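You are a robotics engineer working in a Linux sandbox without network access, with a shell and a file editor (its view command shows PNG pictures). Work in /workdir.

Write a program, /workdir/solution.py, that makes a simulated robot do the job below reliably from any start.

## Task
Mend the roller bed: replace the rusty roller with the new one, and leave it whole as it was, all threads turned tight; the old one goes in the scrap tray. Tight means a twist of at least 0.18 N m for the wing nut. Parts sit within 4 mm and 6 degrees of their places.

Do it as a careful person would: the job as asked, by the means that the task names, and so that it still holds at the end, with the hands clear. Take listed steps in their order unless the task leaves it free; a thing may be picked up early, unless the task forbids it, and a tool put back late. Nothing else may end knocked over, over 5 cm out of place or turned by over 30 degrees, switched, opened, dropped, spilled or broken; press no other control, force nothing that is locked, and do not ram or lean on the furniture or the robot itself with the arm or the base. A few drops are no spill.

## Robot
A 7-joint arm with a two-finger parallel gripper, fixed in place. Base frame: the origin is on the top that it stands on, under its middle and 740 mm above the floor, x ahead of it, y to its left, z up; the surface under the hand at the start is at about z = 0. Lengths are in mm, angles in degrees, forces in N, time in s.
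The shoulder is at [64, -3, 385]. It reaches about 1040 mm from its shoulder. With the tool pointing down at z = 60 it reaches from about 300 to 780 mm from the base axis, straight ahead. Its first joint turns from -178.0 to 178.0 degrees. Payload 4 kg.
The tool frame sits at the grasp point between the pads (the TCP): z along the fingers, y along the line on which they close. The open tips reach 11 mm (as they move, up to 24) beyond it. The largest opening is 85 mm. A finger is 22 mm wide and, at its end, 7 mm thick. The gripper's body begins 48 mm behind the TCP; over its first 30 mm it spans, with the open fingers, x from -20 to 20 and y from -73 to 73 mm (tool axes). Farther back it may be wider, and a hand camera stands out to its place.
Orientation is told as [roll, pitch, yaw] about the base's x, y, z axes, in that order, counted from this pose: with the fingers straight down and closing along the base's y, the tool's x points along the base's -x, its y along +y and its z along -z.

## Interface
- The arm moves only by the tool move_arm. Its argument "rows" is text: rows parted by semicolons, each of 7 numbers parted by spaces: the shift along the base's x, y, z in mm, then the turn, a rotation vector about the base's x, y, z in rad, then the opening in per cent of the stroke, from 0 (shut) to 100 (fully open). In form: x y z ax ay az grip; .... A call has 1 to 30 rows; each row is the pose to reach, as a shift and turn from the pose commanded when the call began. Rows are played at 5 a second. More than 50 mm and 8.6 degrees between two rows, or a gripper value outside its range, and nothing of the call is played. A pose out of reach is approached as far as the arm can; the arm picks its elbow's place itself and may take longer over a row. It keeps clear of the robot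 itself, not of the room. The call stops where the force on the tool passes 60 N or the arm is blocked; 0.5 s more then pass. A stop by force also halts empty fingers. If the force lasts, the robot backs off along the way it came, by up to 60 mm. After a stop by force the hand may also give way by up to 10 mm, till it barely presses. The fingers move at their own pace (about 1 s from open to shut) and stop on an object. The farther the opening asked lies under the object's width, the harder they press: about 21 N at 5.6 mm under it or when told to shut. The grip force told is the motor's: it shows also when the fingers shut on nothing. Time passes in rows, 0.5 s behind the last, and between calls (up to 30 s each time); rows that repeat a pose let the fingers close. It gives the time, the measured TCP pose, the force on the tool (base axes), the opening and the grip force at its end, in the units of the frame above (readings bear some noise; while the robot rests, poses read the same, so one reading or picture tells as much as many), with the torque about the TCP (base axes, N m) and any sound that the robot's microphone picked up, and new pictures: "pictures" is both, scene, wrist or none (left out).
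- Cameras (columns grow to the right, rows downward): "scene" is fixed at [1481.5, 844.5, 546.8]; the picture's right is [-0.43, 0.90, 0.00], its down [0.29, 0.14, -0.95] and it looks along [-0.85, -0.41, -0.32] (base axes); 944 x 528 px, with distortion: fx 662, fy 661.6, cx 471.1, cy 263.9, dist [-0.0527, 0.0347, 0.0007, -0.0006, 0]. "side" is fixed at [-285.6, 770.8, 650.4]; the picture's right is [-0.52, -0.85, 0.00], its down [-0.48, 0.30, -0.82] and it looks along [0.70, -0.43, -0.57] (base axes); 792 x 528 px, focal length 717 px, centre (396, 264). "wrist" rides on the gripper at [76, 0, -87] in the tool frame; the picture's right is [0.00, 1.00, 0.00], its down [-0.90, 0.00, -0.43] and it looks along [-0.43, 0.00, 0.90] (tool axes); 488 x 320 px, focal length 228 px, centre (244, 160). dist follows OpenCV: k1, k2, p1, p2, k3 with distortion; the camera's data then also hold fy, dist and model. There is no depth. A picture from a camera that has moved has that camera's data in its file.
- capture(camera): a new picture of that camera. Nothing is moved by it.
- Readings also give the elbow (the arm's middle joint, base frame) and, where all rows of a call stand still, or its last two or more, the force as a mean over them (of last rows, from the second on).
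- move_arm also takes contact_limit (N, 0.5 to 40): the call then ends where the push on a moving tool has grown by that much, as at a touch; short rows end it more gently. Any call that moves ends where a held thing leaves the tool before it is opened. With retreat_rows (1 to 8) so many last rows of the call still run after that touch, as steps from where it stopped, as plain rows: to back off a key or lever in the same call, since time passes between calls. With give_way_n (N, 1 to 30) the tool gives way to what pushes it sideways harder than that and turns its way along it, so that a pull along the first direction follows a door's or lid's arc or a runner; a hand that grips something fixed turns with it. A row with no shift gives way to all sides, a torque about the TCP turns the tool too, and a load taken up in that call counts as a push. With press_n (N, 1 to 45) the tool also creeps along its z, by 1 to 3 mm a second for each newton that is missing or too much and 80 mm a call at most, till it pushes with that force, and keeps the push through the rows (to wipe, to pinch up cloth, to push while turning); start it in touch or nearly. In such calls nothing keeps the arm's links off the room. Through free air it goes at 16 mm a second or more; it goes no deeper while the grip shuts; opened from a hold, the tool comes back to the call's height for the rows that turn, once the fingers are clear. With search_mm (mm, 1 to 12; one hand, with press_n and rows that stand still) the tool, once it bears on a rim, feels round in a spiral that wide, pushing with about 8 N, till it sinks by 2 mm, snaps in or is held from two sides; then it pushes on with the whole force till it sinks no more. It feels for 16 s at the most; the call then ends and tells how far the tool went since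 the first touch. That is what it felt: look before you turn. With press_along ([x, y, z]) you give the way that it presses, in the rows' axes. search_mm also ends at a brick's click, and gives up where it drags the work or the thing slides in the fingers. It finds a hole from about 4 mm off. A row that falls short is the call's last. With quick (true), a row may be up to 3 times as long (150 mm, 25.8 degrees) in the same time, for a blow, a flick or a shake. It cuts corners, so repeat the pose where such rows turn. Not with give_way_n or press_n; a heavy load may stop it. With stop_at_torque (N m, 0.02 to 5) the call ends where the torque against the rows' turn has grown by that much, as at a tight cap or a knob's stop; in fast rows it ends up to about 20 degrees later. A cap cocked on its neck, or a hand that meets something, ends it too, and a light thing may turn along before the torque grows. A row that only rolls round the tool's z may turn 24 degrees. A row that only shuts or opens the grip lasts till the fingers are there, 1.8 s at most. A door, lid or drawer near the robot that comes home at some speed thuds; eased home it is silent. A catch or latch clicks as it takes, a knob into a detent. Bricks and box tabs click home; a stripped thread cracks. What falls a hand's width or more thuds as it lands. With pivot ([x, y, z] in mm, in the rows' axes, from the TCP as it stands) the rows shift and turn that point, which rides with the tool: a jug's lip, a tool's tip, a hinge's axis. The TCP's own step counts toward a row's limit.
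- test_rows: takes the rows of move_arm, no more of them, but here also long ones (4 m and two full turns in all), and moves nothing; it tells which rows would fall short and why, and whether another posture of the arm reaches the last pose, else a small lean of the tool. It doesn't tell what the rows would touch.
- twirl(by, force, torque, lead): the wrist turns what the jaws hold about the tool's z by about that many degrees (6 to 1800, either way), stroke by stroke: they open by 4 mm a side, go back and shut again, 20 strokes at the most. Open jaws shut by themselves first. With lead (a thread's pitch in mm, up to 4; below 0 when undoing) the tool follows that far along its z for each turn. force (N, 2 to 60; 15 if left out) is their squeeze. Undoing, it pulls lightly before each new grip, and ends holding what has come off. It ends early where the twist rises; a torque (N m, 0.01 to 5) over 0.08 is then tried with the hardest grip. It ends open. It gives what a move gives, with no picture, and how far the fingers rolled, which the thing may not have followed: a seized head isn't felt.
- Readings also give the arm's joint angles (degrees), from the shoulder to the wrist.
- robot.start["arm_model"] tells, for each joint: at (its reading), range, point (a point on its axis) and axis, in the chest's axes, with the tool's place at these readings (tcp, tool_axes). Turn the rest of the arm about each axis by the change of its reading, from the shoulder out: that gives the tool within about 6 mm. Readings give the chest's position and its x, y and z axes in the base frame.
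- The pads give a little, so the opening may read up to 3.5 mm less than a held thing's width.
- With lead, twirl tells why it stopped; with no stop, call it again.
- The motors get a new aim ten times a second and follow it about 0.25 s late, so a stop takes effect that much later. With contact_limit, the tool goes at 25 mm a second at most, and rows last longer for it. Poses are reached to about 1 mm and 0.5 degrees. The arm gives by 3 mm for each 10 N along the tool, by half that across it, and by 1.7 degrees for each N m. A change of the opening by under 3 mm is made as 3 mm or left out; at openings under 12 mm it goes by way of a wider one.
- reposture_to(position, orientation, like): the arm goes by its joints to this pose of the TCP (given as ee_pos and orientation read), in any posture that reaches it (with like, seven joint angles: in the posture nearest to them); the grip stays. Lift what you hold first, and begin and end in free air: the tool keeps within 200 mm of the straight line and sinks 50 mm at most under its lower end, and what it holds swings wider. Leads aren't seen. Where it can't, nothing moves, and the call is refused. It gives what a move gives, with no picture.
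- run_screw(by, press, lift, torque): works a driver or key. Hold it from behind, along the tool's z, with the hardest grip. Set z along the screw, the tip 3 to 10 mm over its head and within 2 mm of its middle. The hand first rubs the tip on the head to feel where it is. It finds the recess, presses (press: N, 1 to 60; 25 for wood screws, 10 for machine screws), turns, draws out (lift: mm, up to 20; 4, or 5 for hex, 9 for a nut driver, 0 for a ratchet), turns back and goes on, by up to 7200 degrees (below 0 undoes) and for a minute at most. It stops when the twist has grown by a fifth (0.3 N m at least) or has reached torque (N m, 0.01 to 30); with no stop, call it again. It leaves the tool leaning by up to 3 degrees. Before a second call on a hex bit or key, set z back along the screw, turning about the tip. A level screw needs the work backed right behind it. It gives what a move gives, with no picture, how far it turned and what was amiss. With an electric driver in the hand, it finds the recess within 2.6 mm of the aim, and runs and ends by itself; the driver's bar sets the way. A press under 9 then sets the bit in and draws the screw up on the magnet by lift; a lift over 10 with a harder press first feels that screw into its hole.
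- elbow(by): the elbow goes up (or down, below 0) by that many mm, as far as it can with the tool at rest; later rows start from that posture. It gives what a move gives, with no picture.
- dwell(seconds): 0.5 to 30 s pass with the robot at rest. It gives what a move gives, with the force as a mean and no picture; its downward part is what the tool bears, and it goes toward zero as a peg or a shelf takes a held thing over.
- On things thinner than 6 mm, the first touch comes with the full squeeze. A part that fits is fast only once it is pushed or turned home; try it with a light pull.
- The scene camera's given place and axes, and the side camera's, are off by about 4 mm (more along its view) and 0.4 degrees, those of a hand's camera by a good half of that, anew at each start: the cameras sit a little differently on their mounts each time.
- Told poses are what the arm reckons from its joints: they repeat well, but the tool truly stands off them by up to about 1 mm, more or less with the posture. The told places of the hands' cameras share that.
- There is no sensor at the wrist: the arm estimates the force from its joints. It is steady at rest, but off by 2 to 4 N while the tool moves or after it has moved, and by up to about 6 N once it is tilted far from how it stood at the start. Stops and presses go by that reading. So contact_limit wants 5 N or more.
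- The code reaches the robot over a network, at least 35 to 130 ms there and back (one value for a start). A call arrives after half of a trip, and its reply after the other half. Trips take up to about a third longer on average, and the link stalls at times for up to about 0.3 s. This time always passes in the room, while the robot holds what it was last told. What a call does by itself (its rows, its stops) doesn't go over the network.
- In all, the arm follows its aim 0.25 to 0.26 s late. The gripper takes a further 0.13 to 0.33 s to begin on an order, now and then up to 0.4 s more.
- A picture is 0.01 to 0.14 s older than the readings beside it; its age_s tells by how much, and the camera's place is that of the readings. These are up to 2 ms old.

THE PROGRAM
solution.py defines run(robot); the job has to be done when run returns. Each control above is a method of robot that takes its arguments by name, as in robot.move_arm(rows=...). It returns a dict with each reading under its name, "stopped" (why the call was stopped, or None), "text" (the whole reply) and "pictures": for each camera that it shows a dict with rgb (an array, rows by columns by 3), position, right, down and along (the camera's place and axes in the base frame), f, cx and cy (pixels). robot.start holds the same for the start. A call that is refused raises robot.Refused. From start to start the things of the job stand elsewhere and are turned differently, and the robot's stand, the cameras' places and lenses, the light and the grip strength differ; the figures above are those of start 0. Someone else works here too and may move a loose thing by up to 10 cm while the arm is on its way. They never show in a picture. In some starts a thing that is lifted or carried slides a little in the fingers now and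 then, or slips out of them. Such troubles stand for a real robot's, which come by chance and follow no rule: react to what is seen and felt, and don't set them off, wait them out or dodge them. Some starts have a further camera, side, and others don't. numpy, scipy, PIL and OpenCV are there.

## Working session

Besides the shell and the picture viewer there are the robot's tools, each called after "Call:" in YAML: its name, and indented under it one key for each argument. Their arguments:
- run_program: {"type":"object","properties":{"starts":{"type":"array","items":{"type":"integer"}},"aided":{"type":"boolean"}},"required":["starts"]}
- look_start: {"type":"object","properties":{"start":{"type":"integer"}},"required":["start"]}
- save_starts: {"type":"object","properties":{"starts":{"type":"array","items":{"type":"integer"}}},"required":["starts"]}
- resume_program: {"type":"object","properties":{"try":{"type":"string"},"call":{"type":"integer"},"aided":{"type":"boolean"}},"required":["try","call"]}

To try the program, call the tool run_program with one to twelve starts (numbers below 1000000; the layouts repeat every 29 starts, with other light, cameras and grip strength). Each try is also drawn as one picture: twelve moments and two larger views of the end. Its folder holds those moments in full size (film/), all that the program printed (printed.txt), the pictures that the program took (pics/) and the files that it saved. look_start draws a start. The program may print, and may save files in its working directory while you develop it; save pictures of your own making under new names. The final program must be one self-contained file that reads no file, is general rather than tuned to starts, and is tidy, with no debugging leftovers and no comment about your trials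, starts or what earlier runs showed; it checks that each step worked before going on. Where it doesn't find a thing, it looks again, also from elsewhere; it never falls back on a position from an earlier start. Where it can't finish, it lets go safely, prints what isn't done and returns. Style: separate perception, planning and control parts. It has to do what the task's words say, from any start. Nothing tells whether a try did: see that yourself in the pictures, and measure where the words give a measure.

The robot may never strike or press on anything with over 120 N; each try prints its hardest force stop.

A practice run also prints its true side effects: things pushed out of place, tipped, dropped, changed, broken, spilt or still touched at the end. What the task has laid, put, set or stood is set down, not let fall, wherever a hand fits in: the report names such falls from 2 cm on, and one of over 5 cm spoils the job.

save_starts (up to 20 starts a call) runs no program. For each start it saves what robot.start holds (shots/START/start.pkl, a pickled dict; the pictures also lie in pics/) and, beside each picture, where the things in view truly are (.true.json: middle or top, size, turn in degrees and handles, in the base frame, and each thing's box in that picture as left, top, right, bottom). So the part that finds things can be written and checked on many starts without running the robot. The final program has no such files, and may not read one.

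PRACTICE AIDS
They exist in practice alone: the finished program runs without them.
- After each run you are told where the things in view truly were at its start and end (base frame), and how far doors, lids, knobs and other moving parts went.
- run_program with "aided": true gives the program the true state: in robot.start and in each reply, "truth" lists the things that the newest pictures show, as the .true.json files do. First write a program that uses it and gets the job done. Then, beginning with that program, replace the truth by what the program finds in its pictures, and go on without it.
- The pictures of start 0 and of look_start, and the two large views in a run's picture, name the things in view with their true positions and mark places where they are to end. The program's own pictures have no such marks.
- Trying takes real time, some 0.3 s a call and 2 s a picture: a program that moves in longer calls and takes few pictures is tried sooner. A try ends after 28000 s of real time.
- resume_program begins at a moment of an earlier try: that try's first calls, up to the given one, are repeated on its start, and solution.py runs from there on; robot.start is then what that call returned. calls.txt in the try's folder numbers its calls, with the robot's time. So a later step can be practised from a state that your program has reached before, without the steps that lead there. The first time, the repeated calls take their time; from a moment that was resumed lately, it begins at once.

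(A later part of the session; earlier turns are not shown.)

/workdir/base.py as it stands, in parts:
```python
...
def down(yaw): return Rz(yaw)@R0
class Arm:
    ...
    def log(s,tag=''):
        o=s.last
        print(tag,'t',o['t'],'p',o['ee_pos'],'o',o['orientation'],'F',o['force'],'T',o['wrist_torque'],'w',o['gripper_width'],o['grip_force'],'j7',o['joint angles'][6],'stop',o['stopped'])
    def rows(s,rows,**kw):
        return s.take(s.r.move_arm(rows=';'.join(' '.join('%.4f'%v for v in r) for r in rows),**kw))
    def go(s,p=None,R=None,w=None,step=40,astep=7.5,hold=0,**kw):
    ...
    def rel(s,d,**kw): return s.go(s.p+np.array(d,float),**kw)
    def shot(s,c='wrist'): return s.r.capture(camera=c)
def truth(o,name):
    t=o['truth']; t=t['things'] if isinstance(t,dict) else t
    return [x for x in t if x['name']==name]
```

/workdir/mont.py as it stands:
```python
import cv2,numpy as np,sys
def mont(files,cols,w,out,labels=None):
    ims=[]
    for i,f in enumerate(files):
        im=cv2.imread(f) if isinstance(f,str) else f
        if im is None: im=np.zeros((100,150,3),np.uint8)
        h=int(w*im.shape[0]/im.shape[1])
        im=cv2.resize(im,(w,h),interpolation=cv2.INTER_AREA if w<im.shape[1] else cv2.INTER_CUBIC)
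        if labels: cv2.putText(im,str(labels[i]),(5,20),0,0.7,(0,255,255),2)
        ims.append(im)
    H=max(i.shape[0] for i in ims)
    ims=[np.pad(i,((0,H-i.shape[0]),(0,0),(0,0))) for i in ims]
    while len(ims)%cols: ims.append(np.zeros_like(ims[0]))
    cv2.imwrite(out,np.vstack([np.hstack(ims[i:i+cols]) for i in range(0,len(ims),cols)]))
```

```bash
cd /workdir; cat $(ls -d runs/* | tail -1)/printed.txt
```

```text
 t 3.0 p [450.2, 474.6, 200.5] o [-0.2, -0.1, -89.9] F [0.3, -1.4, 0.3] T [0.05, 0.12, 0.04] w 50.4 0.1 j7 52.0 stop None
 t 6.3 p [449.4, 474.5, 164.4] o [0.1, 0.1, 179.9] F [0.4, -0.2, 0.6] T [0.05, 0.19, -0.07] w 50.4 0.1 j7 -27.5 stop None
 t 7.9 p [449.6, 474.5, 137.0] o [0.1, 0.1, 179.9] F [0.3, -0.9, 0.5] T [0.01, 0.13, 0.04] w 50.4 0.1 j7 -26.2 stop None
 t 9.9 p [449.5, 474.8, 137.3] o [0.0, 0.1, 179.9] F [0.6, 0.9, 0.3] T [0.03, 0.11, 0.11] w 16.7 21.2 j7 -26.2 stop None
u t 10.8 p [449.5, 474.7, 137.3] o [0.0, 0.1, -170.0] F [-0.4, 0.4, 0.4] T [-0.12, -0.02, -0.08] w 16.7 20.6 j7 -17.3 stop None
u t 11.8 p [449.5, 474.7, 137.4] o [0.0, 0.1, -160.0] F [-0.7, 0.3, 0.7] T [-0.19, 0.15, 0.04] w 16.7 21.1 j7 -8.5 stop None
u t 12.8 p [449.5, 474.7, 137.4] o [0.0, 0.1, -150.2] F [-0.2, -0.9, -0.1] T [0.03, 0.08, 0.02] w 16.7 20.8 j7 0.1 stop None
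u t 13.8 p [449.6, 474.6, 137.4] o [0.0, 0.1, -139.9] F [-0.5, 0.0, -0.9] T [-0.06, 0.14, 0.02] w 16.7 20.7 j7 9.7 stop None
u t 14.8 p [449.6, 474.6, 137.5] o [0.0, 0.1, -130.0] F [0.8, -0.9, -1.0] T [0.12, 0.08, 0.1] w 16.7 20.9 j7 18.2 stop None
u t 15.8 p [449.6, 474.6, 137.5] o [0.0, 0.1, -120.1] F [-0.6, -1.4, -1.5] T [0.13, 0.1, -0.01] w 16.7 21.1 j7 26.8 stop None
   nut [([450.0, 475.0, 123.0], -120.0, 0, [112.0, 134.0]), ([450.0, 285.0, 123.0], -180.0, 0, [112.0, 134.0])]
u t 18.0 p [450.0, 474.9, 138.1] o [0.0, -0.2, 0.2] F [-1.5, -1.7, 0.4] T [0.08, 0.13, -0.1] w 16.7 20.6 j7 101.1 stop None
   nut [([450.0, 475.0, 124.0], -1.0, 0, [113.0, 135.0]), ([450.0, 285.0, 123.0], -180.0, 0, [112.0, 134.0])]
back t 22.7 p [449.9, 475.0, 137.9] o [0.1, -0.2, 180.0] F [1.0, -1.2, 0.6] T [0.1, 0.38, -0.14] w 50.0 0.1 j7 -26.4 stop None
grip t 24.5 p [449.9, 474.9, 137.7] o [0.1, -0.2, -180.0] F [0.9, -1.6, 0.5] T [-0.02, 0.3, 0.06] w 16.7 20.1 j7 -26.4 stop None
u t 27.6 p [450.2, 474.9, 138.4] o [-0.1, -0.4, 0.1] F [-0.4, -1.6, -0.4] T [-0.04, 0.21, 0.01] w 16.7 21.0 j7 101.8 stop None
   nut [([450.0, 475.0, 124.0], 178.0, 0, [113.0, 135.0]), ([450.0, 285.0, 123.0], -180.0, 0, [112.0, 134.0])]
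back t 32.4 p [450.0, 474.0, 137.9] o [-0.2, -0.1, -179.9] F [0.3, -0.5, 0.1] T [0.17, 0.15, -0.07] w 50.0 0.1 j7 -25.1 stop None
grip t 34.4 p [449.8, 474.9, 138.5] o [-0.3, -0.1, -179.9] F [0.5, -0.4, 0.3] T [0.22, 0.15, -0.09] w 16.7 21.1 j7 -25.3 stop None
u t 37.5 p [450.1, 475.1, 139.0] o [-0.1, 0.1, 0.3] F [-0.2, -1.2, -1.4] T [0.34, 0.26, 0.02] w 16.7 20.7 j7 103.9 stop None
   nut [([450.0, 475.0, 125.0], -3.0, 0, [114.0, 136.0]), ([450.0, 285.0, 123.0], -180.0, 0, [112.0, 134.0])]
back t 42.2 p [450.3, 474.3, 138.9] o [-0.1, -0.1, 179.9] F [0.4, -0.4, -0.6] T [-0.12, 0.25, -0.07] w 50.0 0.1 j7 -26.0 stop None
grip t 44.2 p [450.0, 474.7, 138.3] o [-0.1, -0.2, -179.9] F [0.9, 1.5, -0.6] T [0.01, 0.2, -0.15] w 16.7 21.4 j7 -26.0 stop None
u t 47.4 p [450.1, 474.9, 138.9] o [0.0, 0.0, 0.3] F [-1.6, -0.7, 0.1] T [0.07, -0.03, 0.03] w 16.7 21.0 j7 103.2 stop None
   nut [([450.0, 475.0, 125.0], 175.0, 0, [114.0, 136.0]), ([450.0, 285.0, 123.0], -180.0, 0, [112.0, 134.0])]
back t 52.1 p [450.3, 474.1, 139.4] o [-0.1, -0.1, 179.9] F [-0.1, 0.1, 0.2] T [-0.03, 0.11, -0.09] w 50.0 0.1 j7 -25.3 stop None
grip t 54.0 p [449.5, 474.7, 139.3] o [-0.1, -0.2, -180.0] F [-0.2, 0.9, -0.2] T [0.04, 0.07, -0.12] w 16.7 21.1 j7 -25.2 stop None
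u t 57.1 p [450.5, 475.0, 139.8] o [0.1, -0.3, 0.4] F [0.1, 1.1, 0.0] T [0.03, -0.15, -0.01] w 16.7 21.5 j7 102.4 stop None
   nut [([450.0, 475.0, 126.0], -8.0, 0, [115.0, 137.0]), ([450.0, 285.0, 123.0], -180.0, 0, [112.0, 134.0])]
back t 62.2 p [450.0, 474.7, 139.6] o [0.0, -0.2, 179.7] F [0.6, -0.2, -0.2] T [-0.1, 0.16, -0.06] w 50.0 0.2 j7 -25.6 stop None
grip t 64.2 p [449.9, 475.0, 139.0] o [0.0, -0.3, -179.6] F [0.0, -0.4, 0.1] T [-0.06, 0.07, -0.13] w 16.7 20.7 j7 -25.1 stop None
u t 67.4 p [450.3, 475.0, 139.7] o [0.1, -0.1, 0.2] F [1.3, 0.1, 0.1] T [-0.06, 0.23, -0.01] w 15.7 20.4 j7 102.4 stop None
   nut [([450.0, 475.0, 127.0], 158.0, 0, [116.0, 138.0]), ([450.0, 285.0, 123.0], -180.0, 0, [112.0, 134.0])]
back t 72.1 p [449.8, 474.8, 139.4] o [-0.2, -0.3, 179.9] F [0.5, -1.3, -1.1] T [0.12, 0.22, -0.07] w 50.0 0.1 j7 -25.3 stop None
grip t 74.1 p [450.3, 474.7, 139.3] o [-0.2, -0.3, 180.0] F [0.3, -1.4, -0.4] T [0.05, 0.19, -0.04] w 15.7 21.0 j7 -25.2 stop None
u t 77.2 p [449.9, 475.0, 140.2] o [0.0, -0.3, 0.2] F [-2.0, -1.3, 0.1] T [0.17, 0.01, 0.05] w 15.7 20.9 j7 102.0 stop None
   nut [([450.0, 475.0, 127.0], -23.0, 0, [116.0, 138.0]), ([450.0, 285.0, 123.0], -180.0, 0, [112.0, 134.0])]
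back t 82.1 p [450.2, 475.3, 140.1] o [0.1, -0.1, 179.7] F [-0.3, -0.7, -0.6] T [-0.06, 0.04, 0.06] w 50.0 0.1 j7 -25.8 stop None
grip t 84.1 p [450.3, 475.0, 140.7] o [0.1, -0.1, -180.0] F [0.3, 0.5, -0.6] T [-0.14, 0.28, -0.03] w 15.7 20.5 j7 -25.6 stop None
u t 87.2 p [449.8, 475.1, 141.5] o [0.0, -0.2, 0.0] F [-1.5, 0.1, -1.5] T [0.0, 0.23, -0.1] w 15.7 20.5 j7 104.5 stop None
   nut [([450.0, 475.0, 128.0], 157.0, 0, [117.0, 139.0]), ([450.0, 285.0, 123.0], -180.0, 0, [112.0, 134.0])]
back t 92.2 p [450.1, 475.4, 141.4] o [-0.2, -0.2, 179.9] F [-0.2, -0.9, -0.1] T [0.0, -0.02, 0.12] w 50.0 0.0 j7 -24.4 stop None
grip t 94.3 p [449.6, 475.0, 141.2] o [-0.2, -0.2, 179.9] F [0.2, -0.3, 0.1] T [0.09, 0.2, -0.07] w 15.7 20.5 j7 -24.4 stop None
u t 97.3 p [450.6, 474.8, 141.7] o [-0.1, -0.2, 0.0] F [-1.2, 0.1, -0.7] T [0.1, 0.02, -0.03] w 15.7 20.9 j7 103.7 stop None
   nut [([450.0, 475.0, 129.0], -23.0, 0, [118.0, 140.0]), ([450.0, 285.0, 123.0], -180.0, 0, [112.0, 134.0])]
```

```bash
cd /workdir; cat > e1.py <<'E'
def roll(a,deg,dz=0,st=22,**kw):
    n=int(np.ceil(abs(deg)/st))
    return a.rows([[0,0,dz*k/n,0,0,np.radians(deg)*k/n,a.grip] for k in range(1,n+1)],**kw)
def nut(a):
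    o=a.shot(); print('   nut',[(t['centre'],t['yaw'],t['tilt']) for t in truth(o,'wing nut')][0])
def run(robot):
    a=Arm(robot); a.grip=0
    for k in range(5):
        o=robot.dwell(seconds=0.5); print(o['force'],o['wrist_torque'],o.get('mean force'))
    for k in range(26):
        a.go(w=50,hold=1); roll(a,-180)
        a.go(w=0,hold=2)
        roll(a,180,dz=0.625); a.log('u'); 
        p=a.p.copy()
        a.rows([[0,0,3,0,0,0,0]]*3); print('   pull',a.p-p,a.last['mean force'])
        nut(a)
        if a.last['mean force'][2]>-2.5: break
        a.rows([[0,0,-3,0,0,0,0]])
    a.rel([0,0,10],contact_limit=8,pictures='wrist');a.log();nut(a)
    a.rel([0,0,20],contact_limit=8,pictures='wrist');a.log();nut(a)
E
cat base.py e1.py > solution.py
```

```text
(no output)
```

Call:
resume_program:
  try: "004_start0"
  call: 53
  aided: true

```text
start 0: the program ran to its end; ended at 152 s after 36 calls; force stops 0; side effects: bed nut1 is still touched; picture: runs/005_start0/film.png
truly, at the start (base frame, mm): roller middle [546.0, 380.0, 47.0], turned 180.0 degrees; roller middle [482.0, 380.0, 47.0], turned 180.0 degrees; new roller middle [683.0, 360.0, 27.0], turned 180.0 degrees; roller middle [354.0, 380.0, 47.0], turned 180.0 degrees; side guide middle [450.0, 475.0, 68.0], turned -180.0 degrees; side guide middle [450.0, 285.0, 68.0], turned -180.0 degrees; gauge bridge middle [450.0, 380.0, 97.0], turned -180.0 degrees; wing nut middle [450.0, 475.0, 123.0], turned -180.0 degrees; wing nut middle [450.0, 285.0, 123.0], turned -180.0 degrees; rusty roller middle [418.0, 380.0, 47.0], turned 180.0 degrees; bed scrap top [128.0, 301.0, 4.0], turned -178.0 degrees; scrap tray middle [128.0, 301.0, 20.0], turned -178.0 degrees; leaflet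 middle [530.0, 53.0, 133.0], turned -178.0 degrees
truly, at the end (base frame, mm): roller middle [546.0, 380.0, 47.0], turned 180.0 degrees; roller middle [482.0, 380.0, 47.0], turned 180.0 degrees; new roller middle [683.0, 360.0, 27.0], turned 180.0 degrees; roller middle [354.0, 380.0, 47.0], turned 180.0 degrees; side guide middle [450.0, 475.0, 68.0], turned 180.0 degrees; side guide middle [450.0, 285.0, 68.0], turned -180.0 degrees; gauge bridge middle [450.0, 380.0, 97.0], turned -180.0 degrees; wing nut middle [450.0, 475.0, 165.0], turned -23.0 degrees; wing nut middle [450.0, 285.0, 123.0], turned -180.0 degrees; rusty roller middle [418.0, 380.0, 47.0], turned 180.0 degrees; bed scrap top [128.0, 301.0, 4.0], turned -178.0 degrees; scrap tray middle [128.0, 301.0, 20.0], turned -178.0 degrees; leaflet middle [530.0, 53.0, 133.0], turned -178.0 degrees
[-0.8, -0.2, -0.7] [0.06, 0.09, -0.05] [-0.95, -0.09, -0.66]
[-0.6, -0.2, -0.5] [0.06, 0.09, -0.06] [-0.63, -0.21, -0.65]
[-0.3, -0.3, -0.7] [0.06, 0.1, -0.05] [-0.5, -0.21, -0.62]
[-0.4, -0.4, -0.5] [0.08, 0.09, -0.04] [-0.43, -0.24, -0.62]
[-0.4, -0.4, -0.7] [0.07, 0.1, -0.05] [-0.4, -0.26, -0.6]
u t 112.8 p [449.7, 474.8, 141.9] o [-0.1, -0.2, 0.2] F [-0.1, -0.4, 0.8] T [0.15, 0.35, 0.09] w 15.7 20.7 j7 103.0 stop None
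   pull [0. 0. 0.] [1.65, 1.46, -5.16]
   nut ([450.0, 475.0, 129.0], 157.0, 0)
u t 124.3 p [450.1, 474.9, 142.8] o [0.0, 0.0, 0.1] F [0.6, 0.5, -1.2] T [-0.06, 0.28, 0.06] w 15.7 20.6 j7 103.4 stop None
   pull [0. 0. 0.] [2.02, 2.09, -7.43]
   nut ([450.0, 475.0, 130.0], -23.0, 0)
u t 136.1 p [450.0, 475.0, 143.1] o [-0.1, -0.2, 0.1] F [0.4, 0.1, -0.7] T [0.1, 0.12, -0.04] w 15.7 20.7 j7 103.3 stop None
   pull [ 0.  -0.1  0. ] [1.71, 1.6, -7.23]
   nut ([450.0, 475.0, 130.0], 157.0, 0)
u t 148.3 p [450.1, 474.5, 144.2] o [0.0, 0.0, 0.1] F [1.3, -0.6, -0.1] T [0.08, 0.34, -0.05] w 15.7 20.8 j7 102.1 stop None
   pull [ 0.  -0.1  2.8] [0.71, -0.97, -1.46]
   nut ([450.0, 475.0, 134.0], -23.0, 0)
 t 150.6 p [450.0, 474.7, 157.0] o [0.1, -0.1, 0.0] F [0.2, -0.3, -2.5] T [-0.08, 0.21, 0.11] w 15.7 21.0 j7 102.4 stop None
   nut ([450.0, 475.0, 144.0], -23.0, 0)
 t 152.1 p [450.5, 474.9, 177.1] o [0.1, -0.1, 0.0] F [-0.2, -0.4, -2.3] T [-0.09, 0.05, -0.06] w 15.7 20.5 j7 103.1 stop None
   nut ([450.0, 475.0, 165.0], -23.0, 0)
```

```bash
cd /workdir; cat $(ls -d runs/* | tail -1)/printed.txt
```

```text
[-0.8, -0.2, -0.7] [0.06, 0.09, -0.05] [-0.95, -0.09, -0.66]
[-0.6, -0.2, -0.5] [0.06, 0.09, -0.06] [-0.63, -0.21, -0.65]
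[-0.3, -0.3, -0.7] [0.06, 0.1, -0.05] [-0.5, -0.21, -0.62]
[-0.4, -0.4, -0.5] [0.08, 0.09, -0.04] [-0.43, -0.24, -0.62]
[-0.4, -0.4, -0.7] [0.07, 0.1, -0.05] [-0.4, -0.26, -0.6]
u t 112.8 p [449.7, 474.8, 141.9] o [-0.1, -0.2, 0.2] F [-0.1, -0.4, 0.8] T [0.15, 0.35, 0.09] w 15.7 20.7 j7 103.0 stop None
   pull [0. 0. 0.] [1.65, 1.46, -5.16]
   nut ([450.0, 475.0, 129.0], 157.0, 0)
u t 124.3 p [450.1, 474.9, 142.8] o [0.0, 0.0, 0.1] F [0.6, 0.5, -1.2] T [-0.06, 0.28, 0.06] w 15.7 20.6 j7 103.4 stop None
   pull [0. 0. 0.] [2.02, 2.09, -7.43]
   nut ([450.0, 475.0, 130.0], -23.0, 0)
u t 136.1 p [450.0, 475.0, 143.1] o [-0.1, -0.2, 0.1] F [0.4, 0.1, -0.7] T [0.1, 0.12, -0.04] w 15.7 20.7 j7 103.3 stop None
   pull [ 0.  -0.1  0. ] [1.71, 1.6, -7.23]
   nut ([450.0, 475.0, 130.0], 157.0, 0)
u t 148.3 p [450.1, 474.5, 144.2] o [0.0, 0.0, 0.1] F [1.3, -0.6, -0.1] T [0.08, 0.34, -0.05] w 15.7 20.8 j7 102.1 stop None
   pull [ 0.  -0.1  2.8] [0.71, -0.97, -1.46]
   nut ([450.0, 475.0, 134.0], -23.0, 0)
 t 150.6 p [450.0, 474.7, 157.0] o [0.1, -0.1, 0.0] F [0.2, -0.3, -2.5] T [-0.08, 0.21, 0.11] w 15.7 21.0 j7 102.4 stop None
   nut ([450.0, 475.0, 144.0], -23.0, 0)
 t 152.1 p [450.5, 474.9, 177.1] o [0.1, -0.1, 0.0] F [-0.2, -0.4, -2.3] T [-0.09, 0.05, -0.06] w 15.7 20.5 j7 103.1 stop None
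   nut ([450.0, 475.0, 165.0], -23.0, 0)
```

```bash
cd /workdir
cat > e1.py <<'E'
def run(robot):
    a=Arm(robot)
    a.go([500,0,300],down(-90)); a.go([500,0,300],down(-179)); a.log()
    first=True
    for az in range(-135,136,15):
        line=''
        for r in [220,260,290,320,360,450,700,740,770,800]:
            rows=[]
            ks=np.linspace(0,1,6)[1:]
            for k in ks:
                t=np.radians(az*k)
                rows.append([*(np.array([500*np.cos(t),500*np.sin(t),300])-a.p),0,0,t,50])
            for z in (200,30):
                rows.append([*(np.array([r*np.cos(t),r*np.sin(t),z])-a.p),0,0,t,50])
            try:
                o=robot.test_rows(rows=';'.join(' '.join('%.4f'%v for v in q) for q in rows))
            except robot.Refused as e:
                print(e); continue
            print(az,r,repr(o['text']))
            if first: print({k:v for k,v in o.items()}); first=False
E
cat base.py e1.py > solution.py
```

```text
(no output)
```

Call:
run_program:
  starts: [0]
  aided: true

```text
start 0: the program ran to its end; ended at 25 s after 192 calls; force stops 0; side effects: none; picture: runs/006_start0/film.png
truly, at the start (base frame, mm): roller middle [546.0, 380.0, 47.0], turned 180.0 degrees; roller middle [482.0, 380.0, 47.0], turned 180.0 degrees; new roller middle [683.0, 360.0, 27.0], turned 180.0 degrees; roller middle [354.0, 380.0, 47.0], turned 180.0 degrees; side guide middle [450.0, 475.0, 68.0], turned -180.0 degrees; side guide middle [450.0, 285.0, 68.0], turned -180.0 degrees; gauge bridge middle [450.0, 380.0, 97.0], turned -180.0 degrees; wing nut middle [450.0, 475.0, 123.0], turned -180.0 degrees; wing nut middle [450.0, 285.0, 123.0], turned -180.0 degrees; rusty roller middle [418.0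, 380.0, 47.0], turned 180.0 degrees; bed scrap top [128.0, 301.0, 4.0], turned -178.0 degrees; scrap tray middle [128.0, 301.0, 20.0], turned -178.0 degrees; leaflet middle [530.0, 53.0, 133.0], turned -178.0 degrees
truly, at the end (base frame, mm): roller middle [546.0, 380.0, 47.0], turned 180.0 degrees; roller middle [482.0, 380.0, 47.0], turned 180.0 degrees; new roller middle [683.0, 360.0, 27.0], turned 180.0 degrees; roller middle [354.0, 380.0, 47.0], turned 180.0 degrees; side guide middle [450.0, 475.0, 68.0], turned -180.0 degrees; side guide middle [450.0, 285.0, 68.0], turned -180.0 degrees; gauge bridge middle [450.0, 380.0, 97.0], turned -180.0 degrees; wing nut middle [450.0, 475.0, 123.0], turned -180.0 degrees; wing nut middle [450.0, 285.0, 123.0], turned -180.0 degrees; rusty roller middle [418.0, 380.0, 47.0], turned 180.0 degrees; bed scrap top [128.0, 301.0, 4.0], turned -178.0 degrees; leaflet middle [530.0, 53.0, 133.0], turned -178.0 degrees
ees; no clear posture reaches the last pose from here; it does with the tool turned by [29.0, 8.0, 0.0] degrees about the base axes)'
120 220 "would fall short: row 6, 7 (row 6: the arm would meet the robot's body; short by 36.0 mm and 0.0 degrees; no clear posture reaches the last pose from here)"
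120 260 'every row is in reach'
120 290 'every row is in reach'
120 320 'every row is in reach'
120 360 'every row is in reach'
120 450 'every row is in reach'
120 700 'would fall short: row 6 (row 6: joint 4 at its end (1 is at the shoulder); short by 7.0 mm and 0.0 degrees; another posture of the arm reaches the last pose)'
120 740 'would fall short: row 6, 7 (row 6: joint 4 at its end (1 is at the shoulder); short by 53.0 mm and 0.0 degrees; no clear posture reaches the last pose from here; it does with the tool turned by [7.0, 29.0, 0.0] degrees about the base axes)'
120 770 'would fall short: row 6, 7 (row 6: joint 4 at its end (1 is at the shoulder); short by 85.0 mm and 0.0 degrees; no clear posture reaches the last pose from here; it does with the tool turned by [26.0, 15.0, 0.0] degrees about the base axes)'
120 800 'would fall short: row 6, 7 (row 6: joint 4 at its end (1 is at the shoulder); short by 118.0 mm and 0.0 degrees; no clear posture reaches the last pose from here; it does with the tool turned by [26.0, 15.0, 0.0] degrees about the base axes)'
135 220 'every row is in reach'
135 260 'every row is in reach'
135 290 'every row is in reach'
135 320 'every row is in reach'
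135 360 'every row is in reach'
135 450 'every row is in reach'
135 700 'would fall short: row 6, 7 (row 6: joint 4 at its end (1 is at the shoulder); short by 21.0 mm and 0.0 degrees; no clear posture reaches the last pose from here; it does with the tool turned by [10.0, 11.0, 0.0] degrees about the base axes)'
135 740 'would fall short: row 6, 7 (row 6: joint 4 at its end (1 is at the shoulder); short by 66.0 mm and 0.0 degrees; no clear posture reaches the last pose from here; it does with the tool turned by [-1.0, 30.0, 0.0] degrees about the base axes)'
135 770 'would fall short: row 6, 7 (row 6: joint 4 at its end (1 is at the shoulder); short by 100.0 mm and 0.0 degrees; no clear posture reaches the last pose from here; it does with the tool turned by [21.0, 22.0, 0.0] degrees about the base axes)'
135 800 'would fall short: row 6, 7 (row 6: joint 4 at its end (1 is at the shoulder); short by 132.0 mm and 0.0 degrees; no clear posture reaches the last pose from here)'
```

```bash
cd /workdir; f=$(ls -d runs/* | tail -1)/printed.txt; head -3 $f | cut -c1-700; grep -E "^(0|90|105|-90) " $f | cut -c1-330
```

```text
 t 7.5 p [500.4, -0.7, 300.5] o [0.0, 0.0, -179.1] F [0.3, -0.6, -0.5] T [0.08, 0.3, -0.11] w 85.1 0.1 j7 27.7 stop None
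-135 220 'every row is in reach'
{'stopped': None, 'text': 'every row is in reach', 'every row is in reach': '', 'truth': [{'name': 'roller', 'centre': [546.0, 380.0, 47.0], 'size': [38.0, 200.0, 38.0], 'yaw': 180.0, 'tilt': 0, 'foot_top_z': [28.0, 66.0]}, {'name': 'roller', 'centre': [482.0, 380.0, 47.0], 'size': [38.0, 200.0, 38.0], 'yaw': 180.0, 'tilt': 0, 'foot_top_z': [28.0, 66.0]}, {'name': 'new roller', 'centre': [683.0, 360.0, 27.0], 'size': [38.0, 200.0, 38.0], 'yaw': 180.0, 'tilt': 8, 'foot_top_z': [6.0, 48.0]}, {'name': 'roller', 'centre': [354.0, 380.0, 47.0], 'size': [38.0, 200.0, 38.0], 'yaw': 180.0, 'tilt': 0, 'foot_top_z': [28.0, 66.0]}, {'name': 'side guide', 'centre': [450.0, 475.0, 68.0], 'size': [300.0, 
-90 220 'would fall short: row 7 (row 7: joint 4 at its end (1 is at the shoulder); short by 102.0 mm and 0.0 degrees; another posture of the arm reaches the last pose)'
-90 260 'every row is in reach'
-90 290 'every row is in reach'
-90 320 'every row is in reach'
-90 360 'every row is in reach'
-90 450 'every row is in reach'
-90 700 'every row is in reach'
-90 740 'would fall short: row 6, 7 (row 6: joint 4 at its end (1 is at the shoulder); short by 19.0 mm and 0.0 degrees; no clear posture reaches the last pose from here; it does with the tool turned by [-15.0, 0.0, 0.0] degrees about the base axes)'
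-90 770 'would fall short: row 6, 7 (row 6: joint 4 at its end (1 is at the shoulder); short by 53.0 mm and 0.0 degrees; no clear posture reaches the last pose from here; it does with the tool turned by [-30.0, -1.0, 0.0] degrees about the base axes)'
-90 800 'would fall short: row 6, 7 (row 6: joint 4 at its end (1 is at the shoulder); short by 86.0 mm and 0.0 degrees; no clear posture reaches the last pose from here; it does with the tool turned by [-30.0, -1.0, 0.0] degrees about the base axes)'
0 220 'would fall short: row 6, 7 (row 6: joint 4 at its end (1 is at the shoulder); short by 48.0 mm and 0.0 degrees; no clear posture reaches the last pose from here; it does with the tool turned by [0.0, 15.0, 0.0] degrees about the base axes)'
0 260 'would fall short: row 7 (row 7: joint 4 at its end (1 is at the shoulder); short by 169.0 mm and 0.0 degrees; no clear posture reaches the last pose from here; it does with the tool turned by [-11.0, 10.0, 0.0] degrees about the base axes)'
0 290 'would fall short: row 7 (row 7: joint 4 at its end (1 is at the shoulder); short by 64.0 mm and 0.0 degrees; another posture of the arm reaches the last pose)'
0 320 'every row is in reach'
0 360 'every row is in reach'
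0 450 'every row is in reach'
0 700 'every row is in reach'
0 740 'every row is in reach'
0 770 'every row is in reach'
0 800 'would fall short: row 6, 7 (row 6: joint 4 at its end (1 is at the shoulder); short by 13.0 mm and 0.0 degrees; no clear posture reaches the last pose from here; it does with the tool turned by [0.0, -15.0, 0.0] degrees about the base axes)'
90 220 "would fall short: row 6, 7 (row 6: the arm would meet the robot's body; short by 12.0 mm and 0.0 degrees; no clear posture reaches the last pose from here; it does with the tool turned by [-30.0, -1.0, 0.0] degrees about the base axes)"
90 260 'every row is in reach'
90 290 'every row is in reach'
90 320 'every row is in reach'
90 360 'every row is in reach'
90 450 'every row is in reach'
90 700 'every row is in reach'
90 740 'would fall short: row 6, 7 (row 6: joint 4 at its end (1 is at the shoulder); short by 18.0 mm and 0.0 degrees; no clear posture reaches the last pose from here; it does with the tool turned by [15.0, 0.0, 0.0] degrees about the base axes)'
90 770 'would fall short: row 6, 7 (row 6: joint 4 at its end (1 is at the shoulder); short by 52.0 mm and 0.0 degrees; no clear posture reaches the last pose from here; it does with the tool turned by [21.0, 22.0, 0.0] degrees about the base axes)'
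90 800 'would fall short: row 6, 7 (row 6: joint 4 at its end (1 is at the shoulder); short by 86.0 mm and 0.0 degrees; no clear posture reaches the last pose from here; it does with the tool turned by [30.0, 1.0, 0.0] degrees about the base axes)'
105 220 "would fall short: row 6, 7 (row 6: the arm would meet the robot's body; short by 60.0 mm and 0.0 degrees; no clear posture reaches the last pose from here)"
105 260 "would fall short: row 6, 7 (row 6: the arm would meet the robot's body; short by 4.0 mm and 0.0 degrees; no clear posture reaches the last pose from here; it does with the tool turned by [-4.0, 14.0, 0.0] degrees about the base axes)"
105 290 'every row is in reach'
105 320 'every row is in reach'
105 360 'every row is in reach'
105 450 'every row is in reach'
105 700 'every row is in reach'
105 740 'would fall short: row 6, 7 (row 6: joint 4 at its end (1 is at the shoulder); short by 35.0 mm and 0.0 degrees; no clear posture reaches the last pose from here; it does with the tool turned by [14.0, 4.0, 0.0] degrees about the base axes)'
105 770 'would fall short: row 6, 7 (row 6: joint 4 at its end (1 is at the shoulder); short by 70.0 mm and 0.0 degrees; no clear posture reaches the last pose from here; it does with the tool turned by [29.0, 8.0, 0.0] degrees about the base axes)'
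105 800 'would fall short: row 6, 7 (row 6: joint 4 at its end (1 is at the shoulder); short by 103.0 mm and 0.0 degrees; no clear posture reaches the last pose from here; it does with the tool turned by [29.0, 8.0, 0.0] degrees about the base axes)'
```

```bash
cd /workdir
cat > e1.py <<'E'
def roll(a,deg,dz=0,st=22,**kw):
    n=int(np.ceil(abs(deg)/st))
    return a.rows([[0,0,dz*k/n,0,0,np.radians(deg)*k/n,a.grip] for k in range(1,n+1)],**kw)
def tr(a,name):
    o=a.shot(); print('   ',name,[(t['centre'],t['yaw'],t['tilt']) for t in truth(o,name)])
def B(x,y,z): return np.array([450-x,380-y,z],float)
def turn(a,yaw):
    cur=np.degrees(np.arctan2(-a.R[1,0],-a.R[0,0]))
    d=(yaw-cur+180)%360-180
    j=a.last['joint angles'][6]
    if abs(j+d)>180: d-=360*np.sign(d)
    if abs(d)>1: roll(a,d)
def run(robot):
    a=Arm(robot)
    for sy,park in ((-1,(205,-20)),(1,(205,60))):
        a.go([*a.p[:2],220],w=50); turn(a,180)
        a.go(B(0,95*sy,220),down(180)); a.go(B(0,95*sy,138),down(180)); a.go(B(0,95*sy,138),down(180))
        for k in range(16):
            a.go(w=0,hold=1)
            roll(a,180,dz=0.625)
            if k>=10:
                p=a.p.copy(); a.rows([[0,0,3,0,0,0,0]]*2)
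                if a.p[2]-p[2]>1.5: break
                a.rows([[0,0,-3,0,0,0,0]])
            a.go(w=50); roll(a,-180)
            a.go(B(0,95*sy,138+.625*(k+1)),down(180))
        print('strokes',k+1); a.log()
        a.rel([0,0,25]); tr(a,'wing nut'); turn(a,180)
        a.go(B(*park,170),down(180)); a.go(B(*park,36)); a.rel([0,0,-15],contact_limit=5); a.log('set')
        a.go(w=50,hold=1); a.rel([0,0,30]); tr(a,'wing nut'); a.rel([0,0,150])
    # bridge
    turn(a,-90); a.go(B(0,0,220),down(-90),w=60,pictures='wrist'); a.go(B(0,0,114),down(-90)); a.go(B(0,0,114),down(-90)); a.go(w=0,hold=2,pictures='wrist'); a.log('bridge')
    a.rel([0,0,50],contact_limit=15,pictures='wrist'); a.log('up'); tr(a,'gauge bridge')
    a.go(B(0,-165,170),down(-90)); a.go(B(0,-165,170),down(180)); a.go(B(0,-165,42)); a.rel([0,0,-20],contact_limit=6); a.log('set')
    a.go(w=50,hold=1); a.rel([0,0,60]); tr(a,'gauge bridge'); a.rel([0,0,100])
    for sy,park in ((-1,(320,-175)),(1,(320,-110))):
        a.go(B(0,95*sy,200),down(180),w=44,pictures='wrist'); a.go(B(0,95*sy,84),down(180),contact_limit=10); a.go(B(0,95*sy,84),down(180)); a.go(w=0,hold=2,pictures='wrist'); a.log('guide')
        a.rel([0,0,20],contact_limit=15,pictures='wrist'); a.log('up')
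        a.rel([0,0,60],contact_limit=15,pictures='wrist'); a.log('up'); tr(a,'side guide')
        a.go(B(*park,165),down(180)); a.go(B(*park,40)); a.rel([0,0,-20],contact_limit=6); a.log('set')
        a.go(w=44,hold=1); a.rel([0,0,60]); tr(a,'side guide'); a.rel([0,0,100])
    a.go(B(0,0,200),down(180),w=85,pictures='wrist')
    a.go(B(60,-95,140),down(180),pictures='wrist')
    a.go(B(60,-95,140),down(-90),pictures='wrist')
    a.shot('side')
E
cat base.py e1.py > solution.py
```

```text
(no output)
```

Call:
run_program:
  starts: [0]
  aided: true

```text
start 0: the program ran to its end; ended at 383 s after 210 calls; force stops 0; side effects: none; picture: runs/007_start0/film.png
truly, at the start (base frame, mm): roller middle [546.0, 380.0, 47.0], turned 180.0 degrees; roller middle [482.0, 380.0, 47.0], turned 180.0 degrees; new roller middle [683.0, 360.0, 27.0], turned 180.0 degrees; roller middle [354.0, 380.0, 47.0], turned 180.0 degrees; side guide middle [450.0, 475.0, 68.0], turned -180.0 degrees; side guide middle [450.0, 285.0, 68.0], turned -180.0 degrees; gauge bridge middle [450.0, 380.0, 97.0], turned -180.0 degrees; wing nut middle [450.0, 475.0, 123.0], turned -180.0 degrees; wing nut middle [450.0, 285.0, 123.0], turned -180.0 degrees; rusty roller middle [418.0, 380.0, 47.0], turned 180.0 degrees; bed scrap top [128.0, 301.0, 4.0], turned -178.0 degrees; scrap tray middle [128.0, 301.0, 20.0], turned -178.0 degrees; leaflet middle [530.0, 53.0, 133.0], turned -178.0 degrees
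truly, at the end (base frame, mm): roller middle [546.0, 380.0, 47.0], turned 180.0 degrees; roller middle [482.0, 380.0, 47.0], turned 180.0 degrees; new roller middle [683.0, 360.0, 27.0], turned 180.0 degrees; roller middle [354.0, 380.0, 47.0], turned 180.0 degrees; side guide middle [129.0, 556.0, 14.0], turned -180.0 degrees; side guide middle [129.0, 491.0, 14.0], turned 179.0 degrees; gauge bridge middle [450.0, 545.0, 15.0], turned 90.0 degrees; wing nut middle [246.0, 400.0, 11.0], turned 157.0 degrees; wing nut middle [245.0, 320.0, 11.0], turned 157.0 degrees; rusty roller middle [418.0, 380.0, 47.0], turned 180.0 degrees; bed scrap top [128.0, 301.0, 4.0], turned -178.0 degrees; scrap tray middle [128.0, 301.0, 20.0], turned -178.0 degrees; leaflet middle [530.0, 53.0, 133.0], turned -178.0 degrees
7.9 p [245.3, 320.3, 26.7] o [0.0, -0.1, 179.7] F [1.2, -0.9, 0.9] T [0.06, 0.32, -0.09] w 15.7 21.2 j7 16.5 stop stopped in row 1: the force on the tool changed by as much as was asked; the commanded pose now lies on the row's line, as far along as the tool got
    wing nut [([246.0, 400.0, 11.0], 157.0, 0), ([245.0, 320.0, 11.0], 157.0, 0)]
bridge t 309.4 p [449.5, 380.5, 114.7] o [0.2, 0.1, -89.8] F [1.5, -1.7, -0.3] T [0.33, 0.39, -0.02] w 32.0 20.5 j7 53.5 stop None
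up t 312.0 p [449.8, 380.7, 165.1] o [0.3, 0.2, -89.8] F [1.9, -0.8, -4.2] T [-0.1, 0.32, 0.11] w 32.0 20.8 j7 53.5 stop None
    gauge bridge [([450.0, 380.0, 147.0], -180.0, 0)]
set t 319.6 p [450.1, 544.5, 35.6] o [0.0, -0.1, 179.7] F [0.9, -0.3, -4.8] T [0.25, 0.26, -0.01] w 32.0 21.1 j7 -41.6 stop stopped in row 1: the force on the tool changed by as much as was asked; the commanded pose now lies on the row's line, as far along as the tool got
    gauge bridge [([450.0, 545.0, 15.0], 90.0, 0)]
guide t 334.4 p [450.7, 475.0, 83.6] o [0.1, 0.0, -179.8] F [1.7, -1.2, 0.5] T [0.1, 0.39, -0.03] w 23.9 20.7 j7 -34.0 stop None
up t 335.8 p [450.7, 474.9, 103.2] o [0.1, 0.0, -179.8] F [0.9, -1.8, -3.3] T [0.21, 0.23, -0.19] w 23.9 20.5 j7 -34.4 stop None
up t 338.8 p [450.4, 474.8, 164.2] o [0.1, 0.0, -179.8] F [0.1, -1.5, -3.7] T [0.04, 0.17, -0.02] w 23.9 21.0 j7 -35.1 stop None
    side guide [([449.0, 475.0, 149.0], -180.0, 0), ([450.0, 285.0, 68.0], -180.0, 0)]
set t 344.1 p [129.8, 555.2, 29.7] o [-0.2, 0.2, -179.9] F [0.9, -0.1, -3.5] T [-0.24, 0.17, -0.17] w 23.9 20.6 j7 -60.2 stop stopped in row 1: the force on the tool changed by as much as was asked; the commanded pose now lies on the row's line, as far along as the tool got
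    side guide [([129.0, 556.0, 14.0], -180.0, 0), ([450.0, 285.0, 68.0], -180.0, 0)]
guide t 360.1 p [450.7, 284.7, 83.9] o [0.0, -0.3, 179.6] F [0.6, -1.8, -1.6] T [0.3, 0.22, -0.01] w 23.9 20.6 j7 -11.5 stop None
up t 361.5 p [450.5, 284.5, 103.8] o [0.0, -0.3, 179.6] F [-0.4, -1.1, -3.4] T [0.09, -0.02, 0.0] w 23.9 21.1 j7 -12.5 stop None
up t 364.5 p [450.0, 284.6, 164.4] o [0.0, -0.3, 179.6] F [1.4, -0.3, -5.2] T [-0.05, 0.42, 0.16] w 23.9 21.2 j7 -15.6 stop None
    side guide [([129.0, 556.0, 14.0], -180.0, 0), ([449.0, 285.0, 148.0], 180.0, 0)]
set t 371.2 p [130.2, 490.6, 53.9] o [0.1, 0.1, -179.7] F [0.6, 0.1, -0.1] T [-0.1, 0.2, -0.04] w 0.0 17.2 j7 -54.6 stop None
    side guide [([129.0, 556.0, 14.0], -180.0, 0), ([129.0, 491.0, 14.0], 179.0, 0)]
```

```bash
cd /workdir; d=$(ls -d runs/* | tail -1); cat $d/printed.txt | cut -c1-200; ls $d/pics/*.png
```

```text
strokes 13
 t 140.4 p [450.6, 475.6, 148.9] o [0.0, 0.1, 0.7] F [-0.6, -4.1, -1.9] T [0.08, 0.13, 0.01] w 15.7 21.1 j7 104.6 stop None
    wing nut [([449.0, 477.0, 159.0], -23.0, 1), ([450.0, 285.0, 123.0], -180.0, 0)]
set t 149.6 p [246.8, 400.6, 28.5] o [0.2, 0.0, 179.9] F [-1.7, -1.6, 0.7] T [0.17, -0.15, 0.19] w 15.7 20.5 j7 -3.4 stop stopped in row 1: the force on the tool changed by as much as was asked; the c
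    wing nut [([246.0, 400.0, 11.0], 157.0, 0), ([450.0, 285.0, 123.0], -180.0, 0)]
strokes 13
 t 289.6 p [450.3, 284.2, 148.7] o [0.0, 0.0, 0.4] F [1.2, 0.4, -1.6] T [-0.15, 0.32, -0.14] w 15.7 20.7 j7 103.5 stop None
    wing nut [([246.0, 400.0, 11.0], 157.0, 0), ([450.0, 284.0, 160.0], -23.0, 0)]
set t 297.9 p [245.3, 320.3, 26.7] o [0.0, -0.1, 179.7] F [1.2, -0.9, 0.9] T [0.06, 0.32, -0.09] w 15.7 21.2 j7 16.5 stop stopped in row 1: the force on the tool changed by as much as was asked; the c
    wing nut [([246.0, 400.0, 11.0], 157.0, 0), ([245.0, 320.0, 11.0], 157.0, 0)]
bridge t 309.4 p [449.5, 380.5, 114.7] o [0.2, 0.1, -89.8] F [1.5, -1.7, -0.3] T [0.33, 0.39, -0.02] w 32.0 20.5 j7 53.5 stop None
up t 312.0 p [449.8, 380.7, 165.1] o [0.3, 0.2, -89.8] F [1.9, -0.8, -4.2] T [-0.1, 0.32, 0.11] w 32.0 20.8 j7 53.5 stop None
    gauge bridge [([450.0, 380.0, 147.0], -180.0, 0)]
set t 319.6 p [450.1, 544.5, 35.6] o [0.0, -0.1, 179.7] F [0.9, -0.3, -4.8] T [0.25, 0.26, -0.01] w 32.0 21.1 j7 -41.6 stop stopped in row 1: the force on the tool changed by as much as was asked; the
    gauge bridge [([450.0, 545.0, 15.0], 90.0, 0)]
guide t 334.4 p [450.7, 475.0, 83.6] o [0.1, 0.0, -179.8] F [1.7, -1.2, 0.5] T [0.1, 0.39, -0.03] w 23.9 20.7 j7 -34.0 stop None
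up t 335.8 p [450.7, 474.9, 103.2] o [0.1, 0.0, -179.8] F [0.9, -1.8, -3.3] T [0.21, 0.23, -0.19] w 23.9 20.5 j7 -34.4 stop None
up t 338.8 p [450.4, 474.8, 164.2] o [0.1, 0.0, -179.8] F [0.1, -1.5, -3.7] T [0.04, 0.17, -0.02] w 23.9 21.0 j7 -35.1 stop None
    side guide [([449.0, 475.0, 149.0], -180.0, 0), ([450.0, 285.0, 68.0], -180.0, 0)]
set t 344.1 p [129.8, 555.2, 29.7] o [-0.2, 0.2, -179.9] F [0.9, -0.1, -3.5] T [-0.24, 0.17, -0.17] w 23.9 20.6 j7 -60.2 stop stopped in row 1: the force on the tool changed by as much as was asked; t
    side guide [([129.0, 556.0, 14.0], -180.0, 0), ([450.0, 285.0, 68.0], -180.0, 0)]
guide t 360.1 p [450.7, 284.7, 83.9] o [0.0, -0.3, 179.6] F [0.6, -1.8, -1.6] T [0.3, 0.22, -0.01] w 23.9 20.6 j7 -11.5 stop None
up t 361.5 p [450.5, 284.5, 103.8] o [0.0, -0.3, 179.6] F [-0.4, -1.1, -3.4] T [0.09, -0.02, 0.0] w 23.9 21.1 j7 -12.5 stop None
up t 364.5 p [450.0, 284.6, 164.4] o [0.0, -0.3, 179.6] F [1.4, -0.3, -5.2] T [-0.05, 0.42, 0.16] w 23.9 21.2 j7 -15.6 stop None
    side guide [([129.0, 556.0, 14.0], -180.0, 0), ([449.0, 285.0, 148.0], 180.0, 0)]
set t 371.2 p [130.2, 490.6, 53.9] o [0.1, 0.1, -179.7] F [0.6, 0.1, -0.1] T [-0.1, 0.2, -0.04] w 0.0 17.2 j7 -54.6 stop None
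    side guide [([129.0, 556.0, 14.0], -180.0, 0), ([129.0, 491.0, 14.0], 179.0, 0)]
runs/007_start0/pics/000_scene.png
runs/007_start0/pics/000_side.png
runs/007_start0/pics/000_wrist.png
runs/007_start0/pics/096_wrist.png
runs/007_start0/pics/104_wrist.png
runs/007_start0/pics/189_wrist.png
runs/007_start0/pics/197_wrist.png
runs/007_start0/pics/200_wrist.png
runs/007_start0/pics/203_wrist.png
runs/007_start0/pics/204_wrist.png
runs/007_start0/pics/205_wrist.png
runs/007_start0/pics/213_wrist.png
runs/007_start0/pics/215_wrist.png
runs/007_start0/pics/218_wrist.png
runs/007_start0/pics/220_wrist.png
runs/007_start0/pics/221_wrist.png
runs/007_start0/pics/222_wrist.png
runs/007_start0/pics/228_wrist.png
runs/007_start0/pics/230_wrist.png
runs/007_start0/pics/234_wrist.png
runs/007_start0/pics/235_wrist.png
runs/007_start0/pics/236_wrist.png
runs/007_start0/pics/237_wrist.png
runs/007_start0/pics/243_wrist.png
runs/007_start0/pics/245_wrist.png
runs/007_start0/pics/247_wrist.png
runs/007_start0/pics/248_wrist.png
runs/007_start0/pics/249_side.png
```

```bash
cd /workdir; python3 -c "
from mont import *
f=['runs/007_start0/pics/%03d_wrist.png'%i for i in (96,204,218,220,221,222,245,247,248)]
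mont(f,3,650,'v/a.png')
im=cv2.imread('runs/007_start0/pics/249_side.png'); cv2.imwrite('v/b.png',cv2.resize(im[100:528,150:650],None,fx=2.2,fy=2.2,interpolation=cv2.INTER_CUBIC))"
```

```text
(no output)
```

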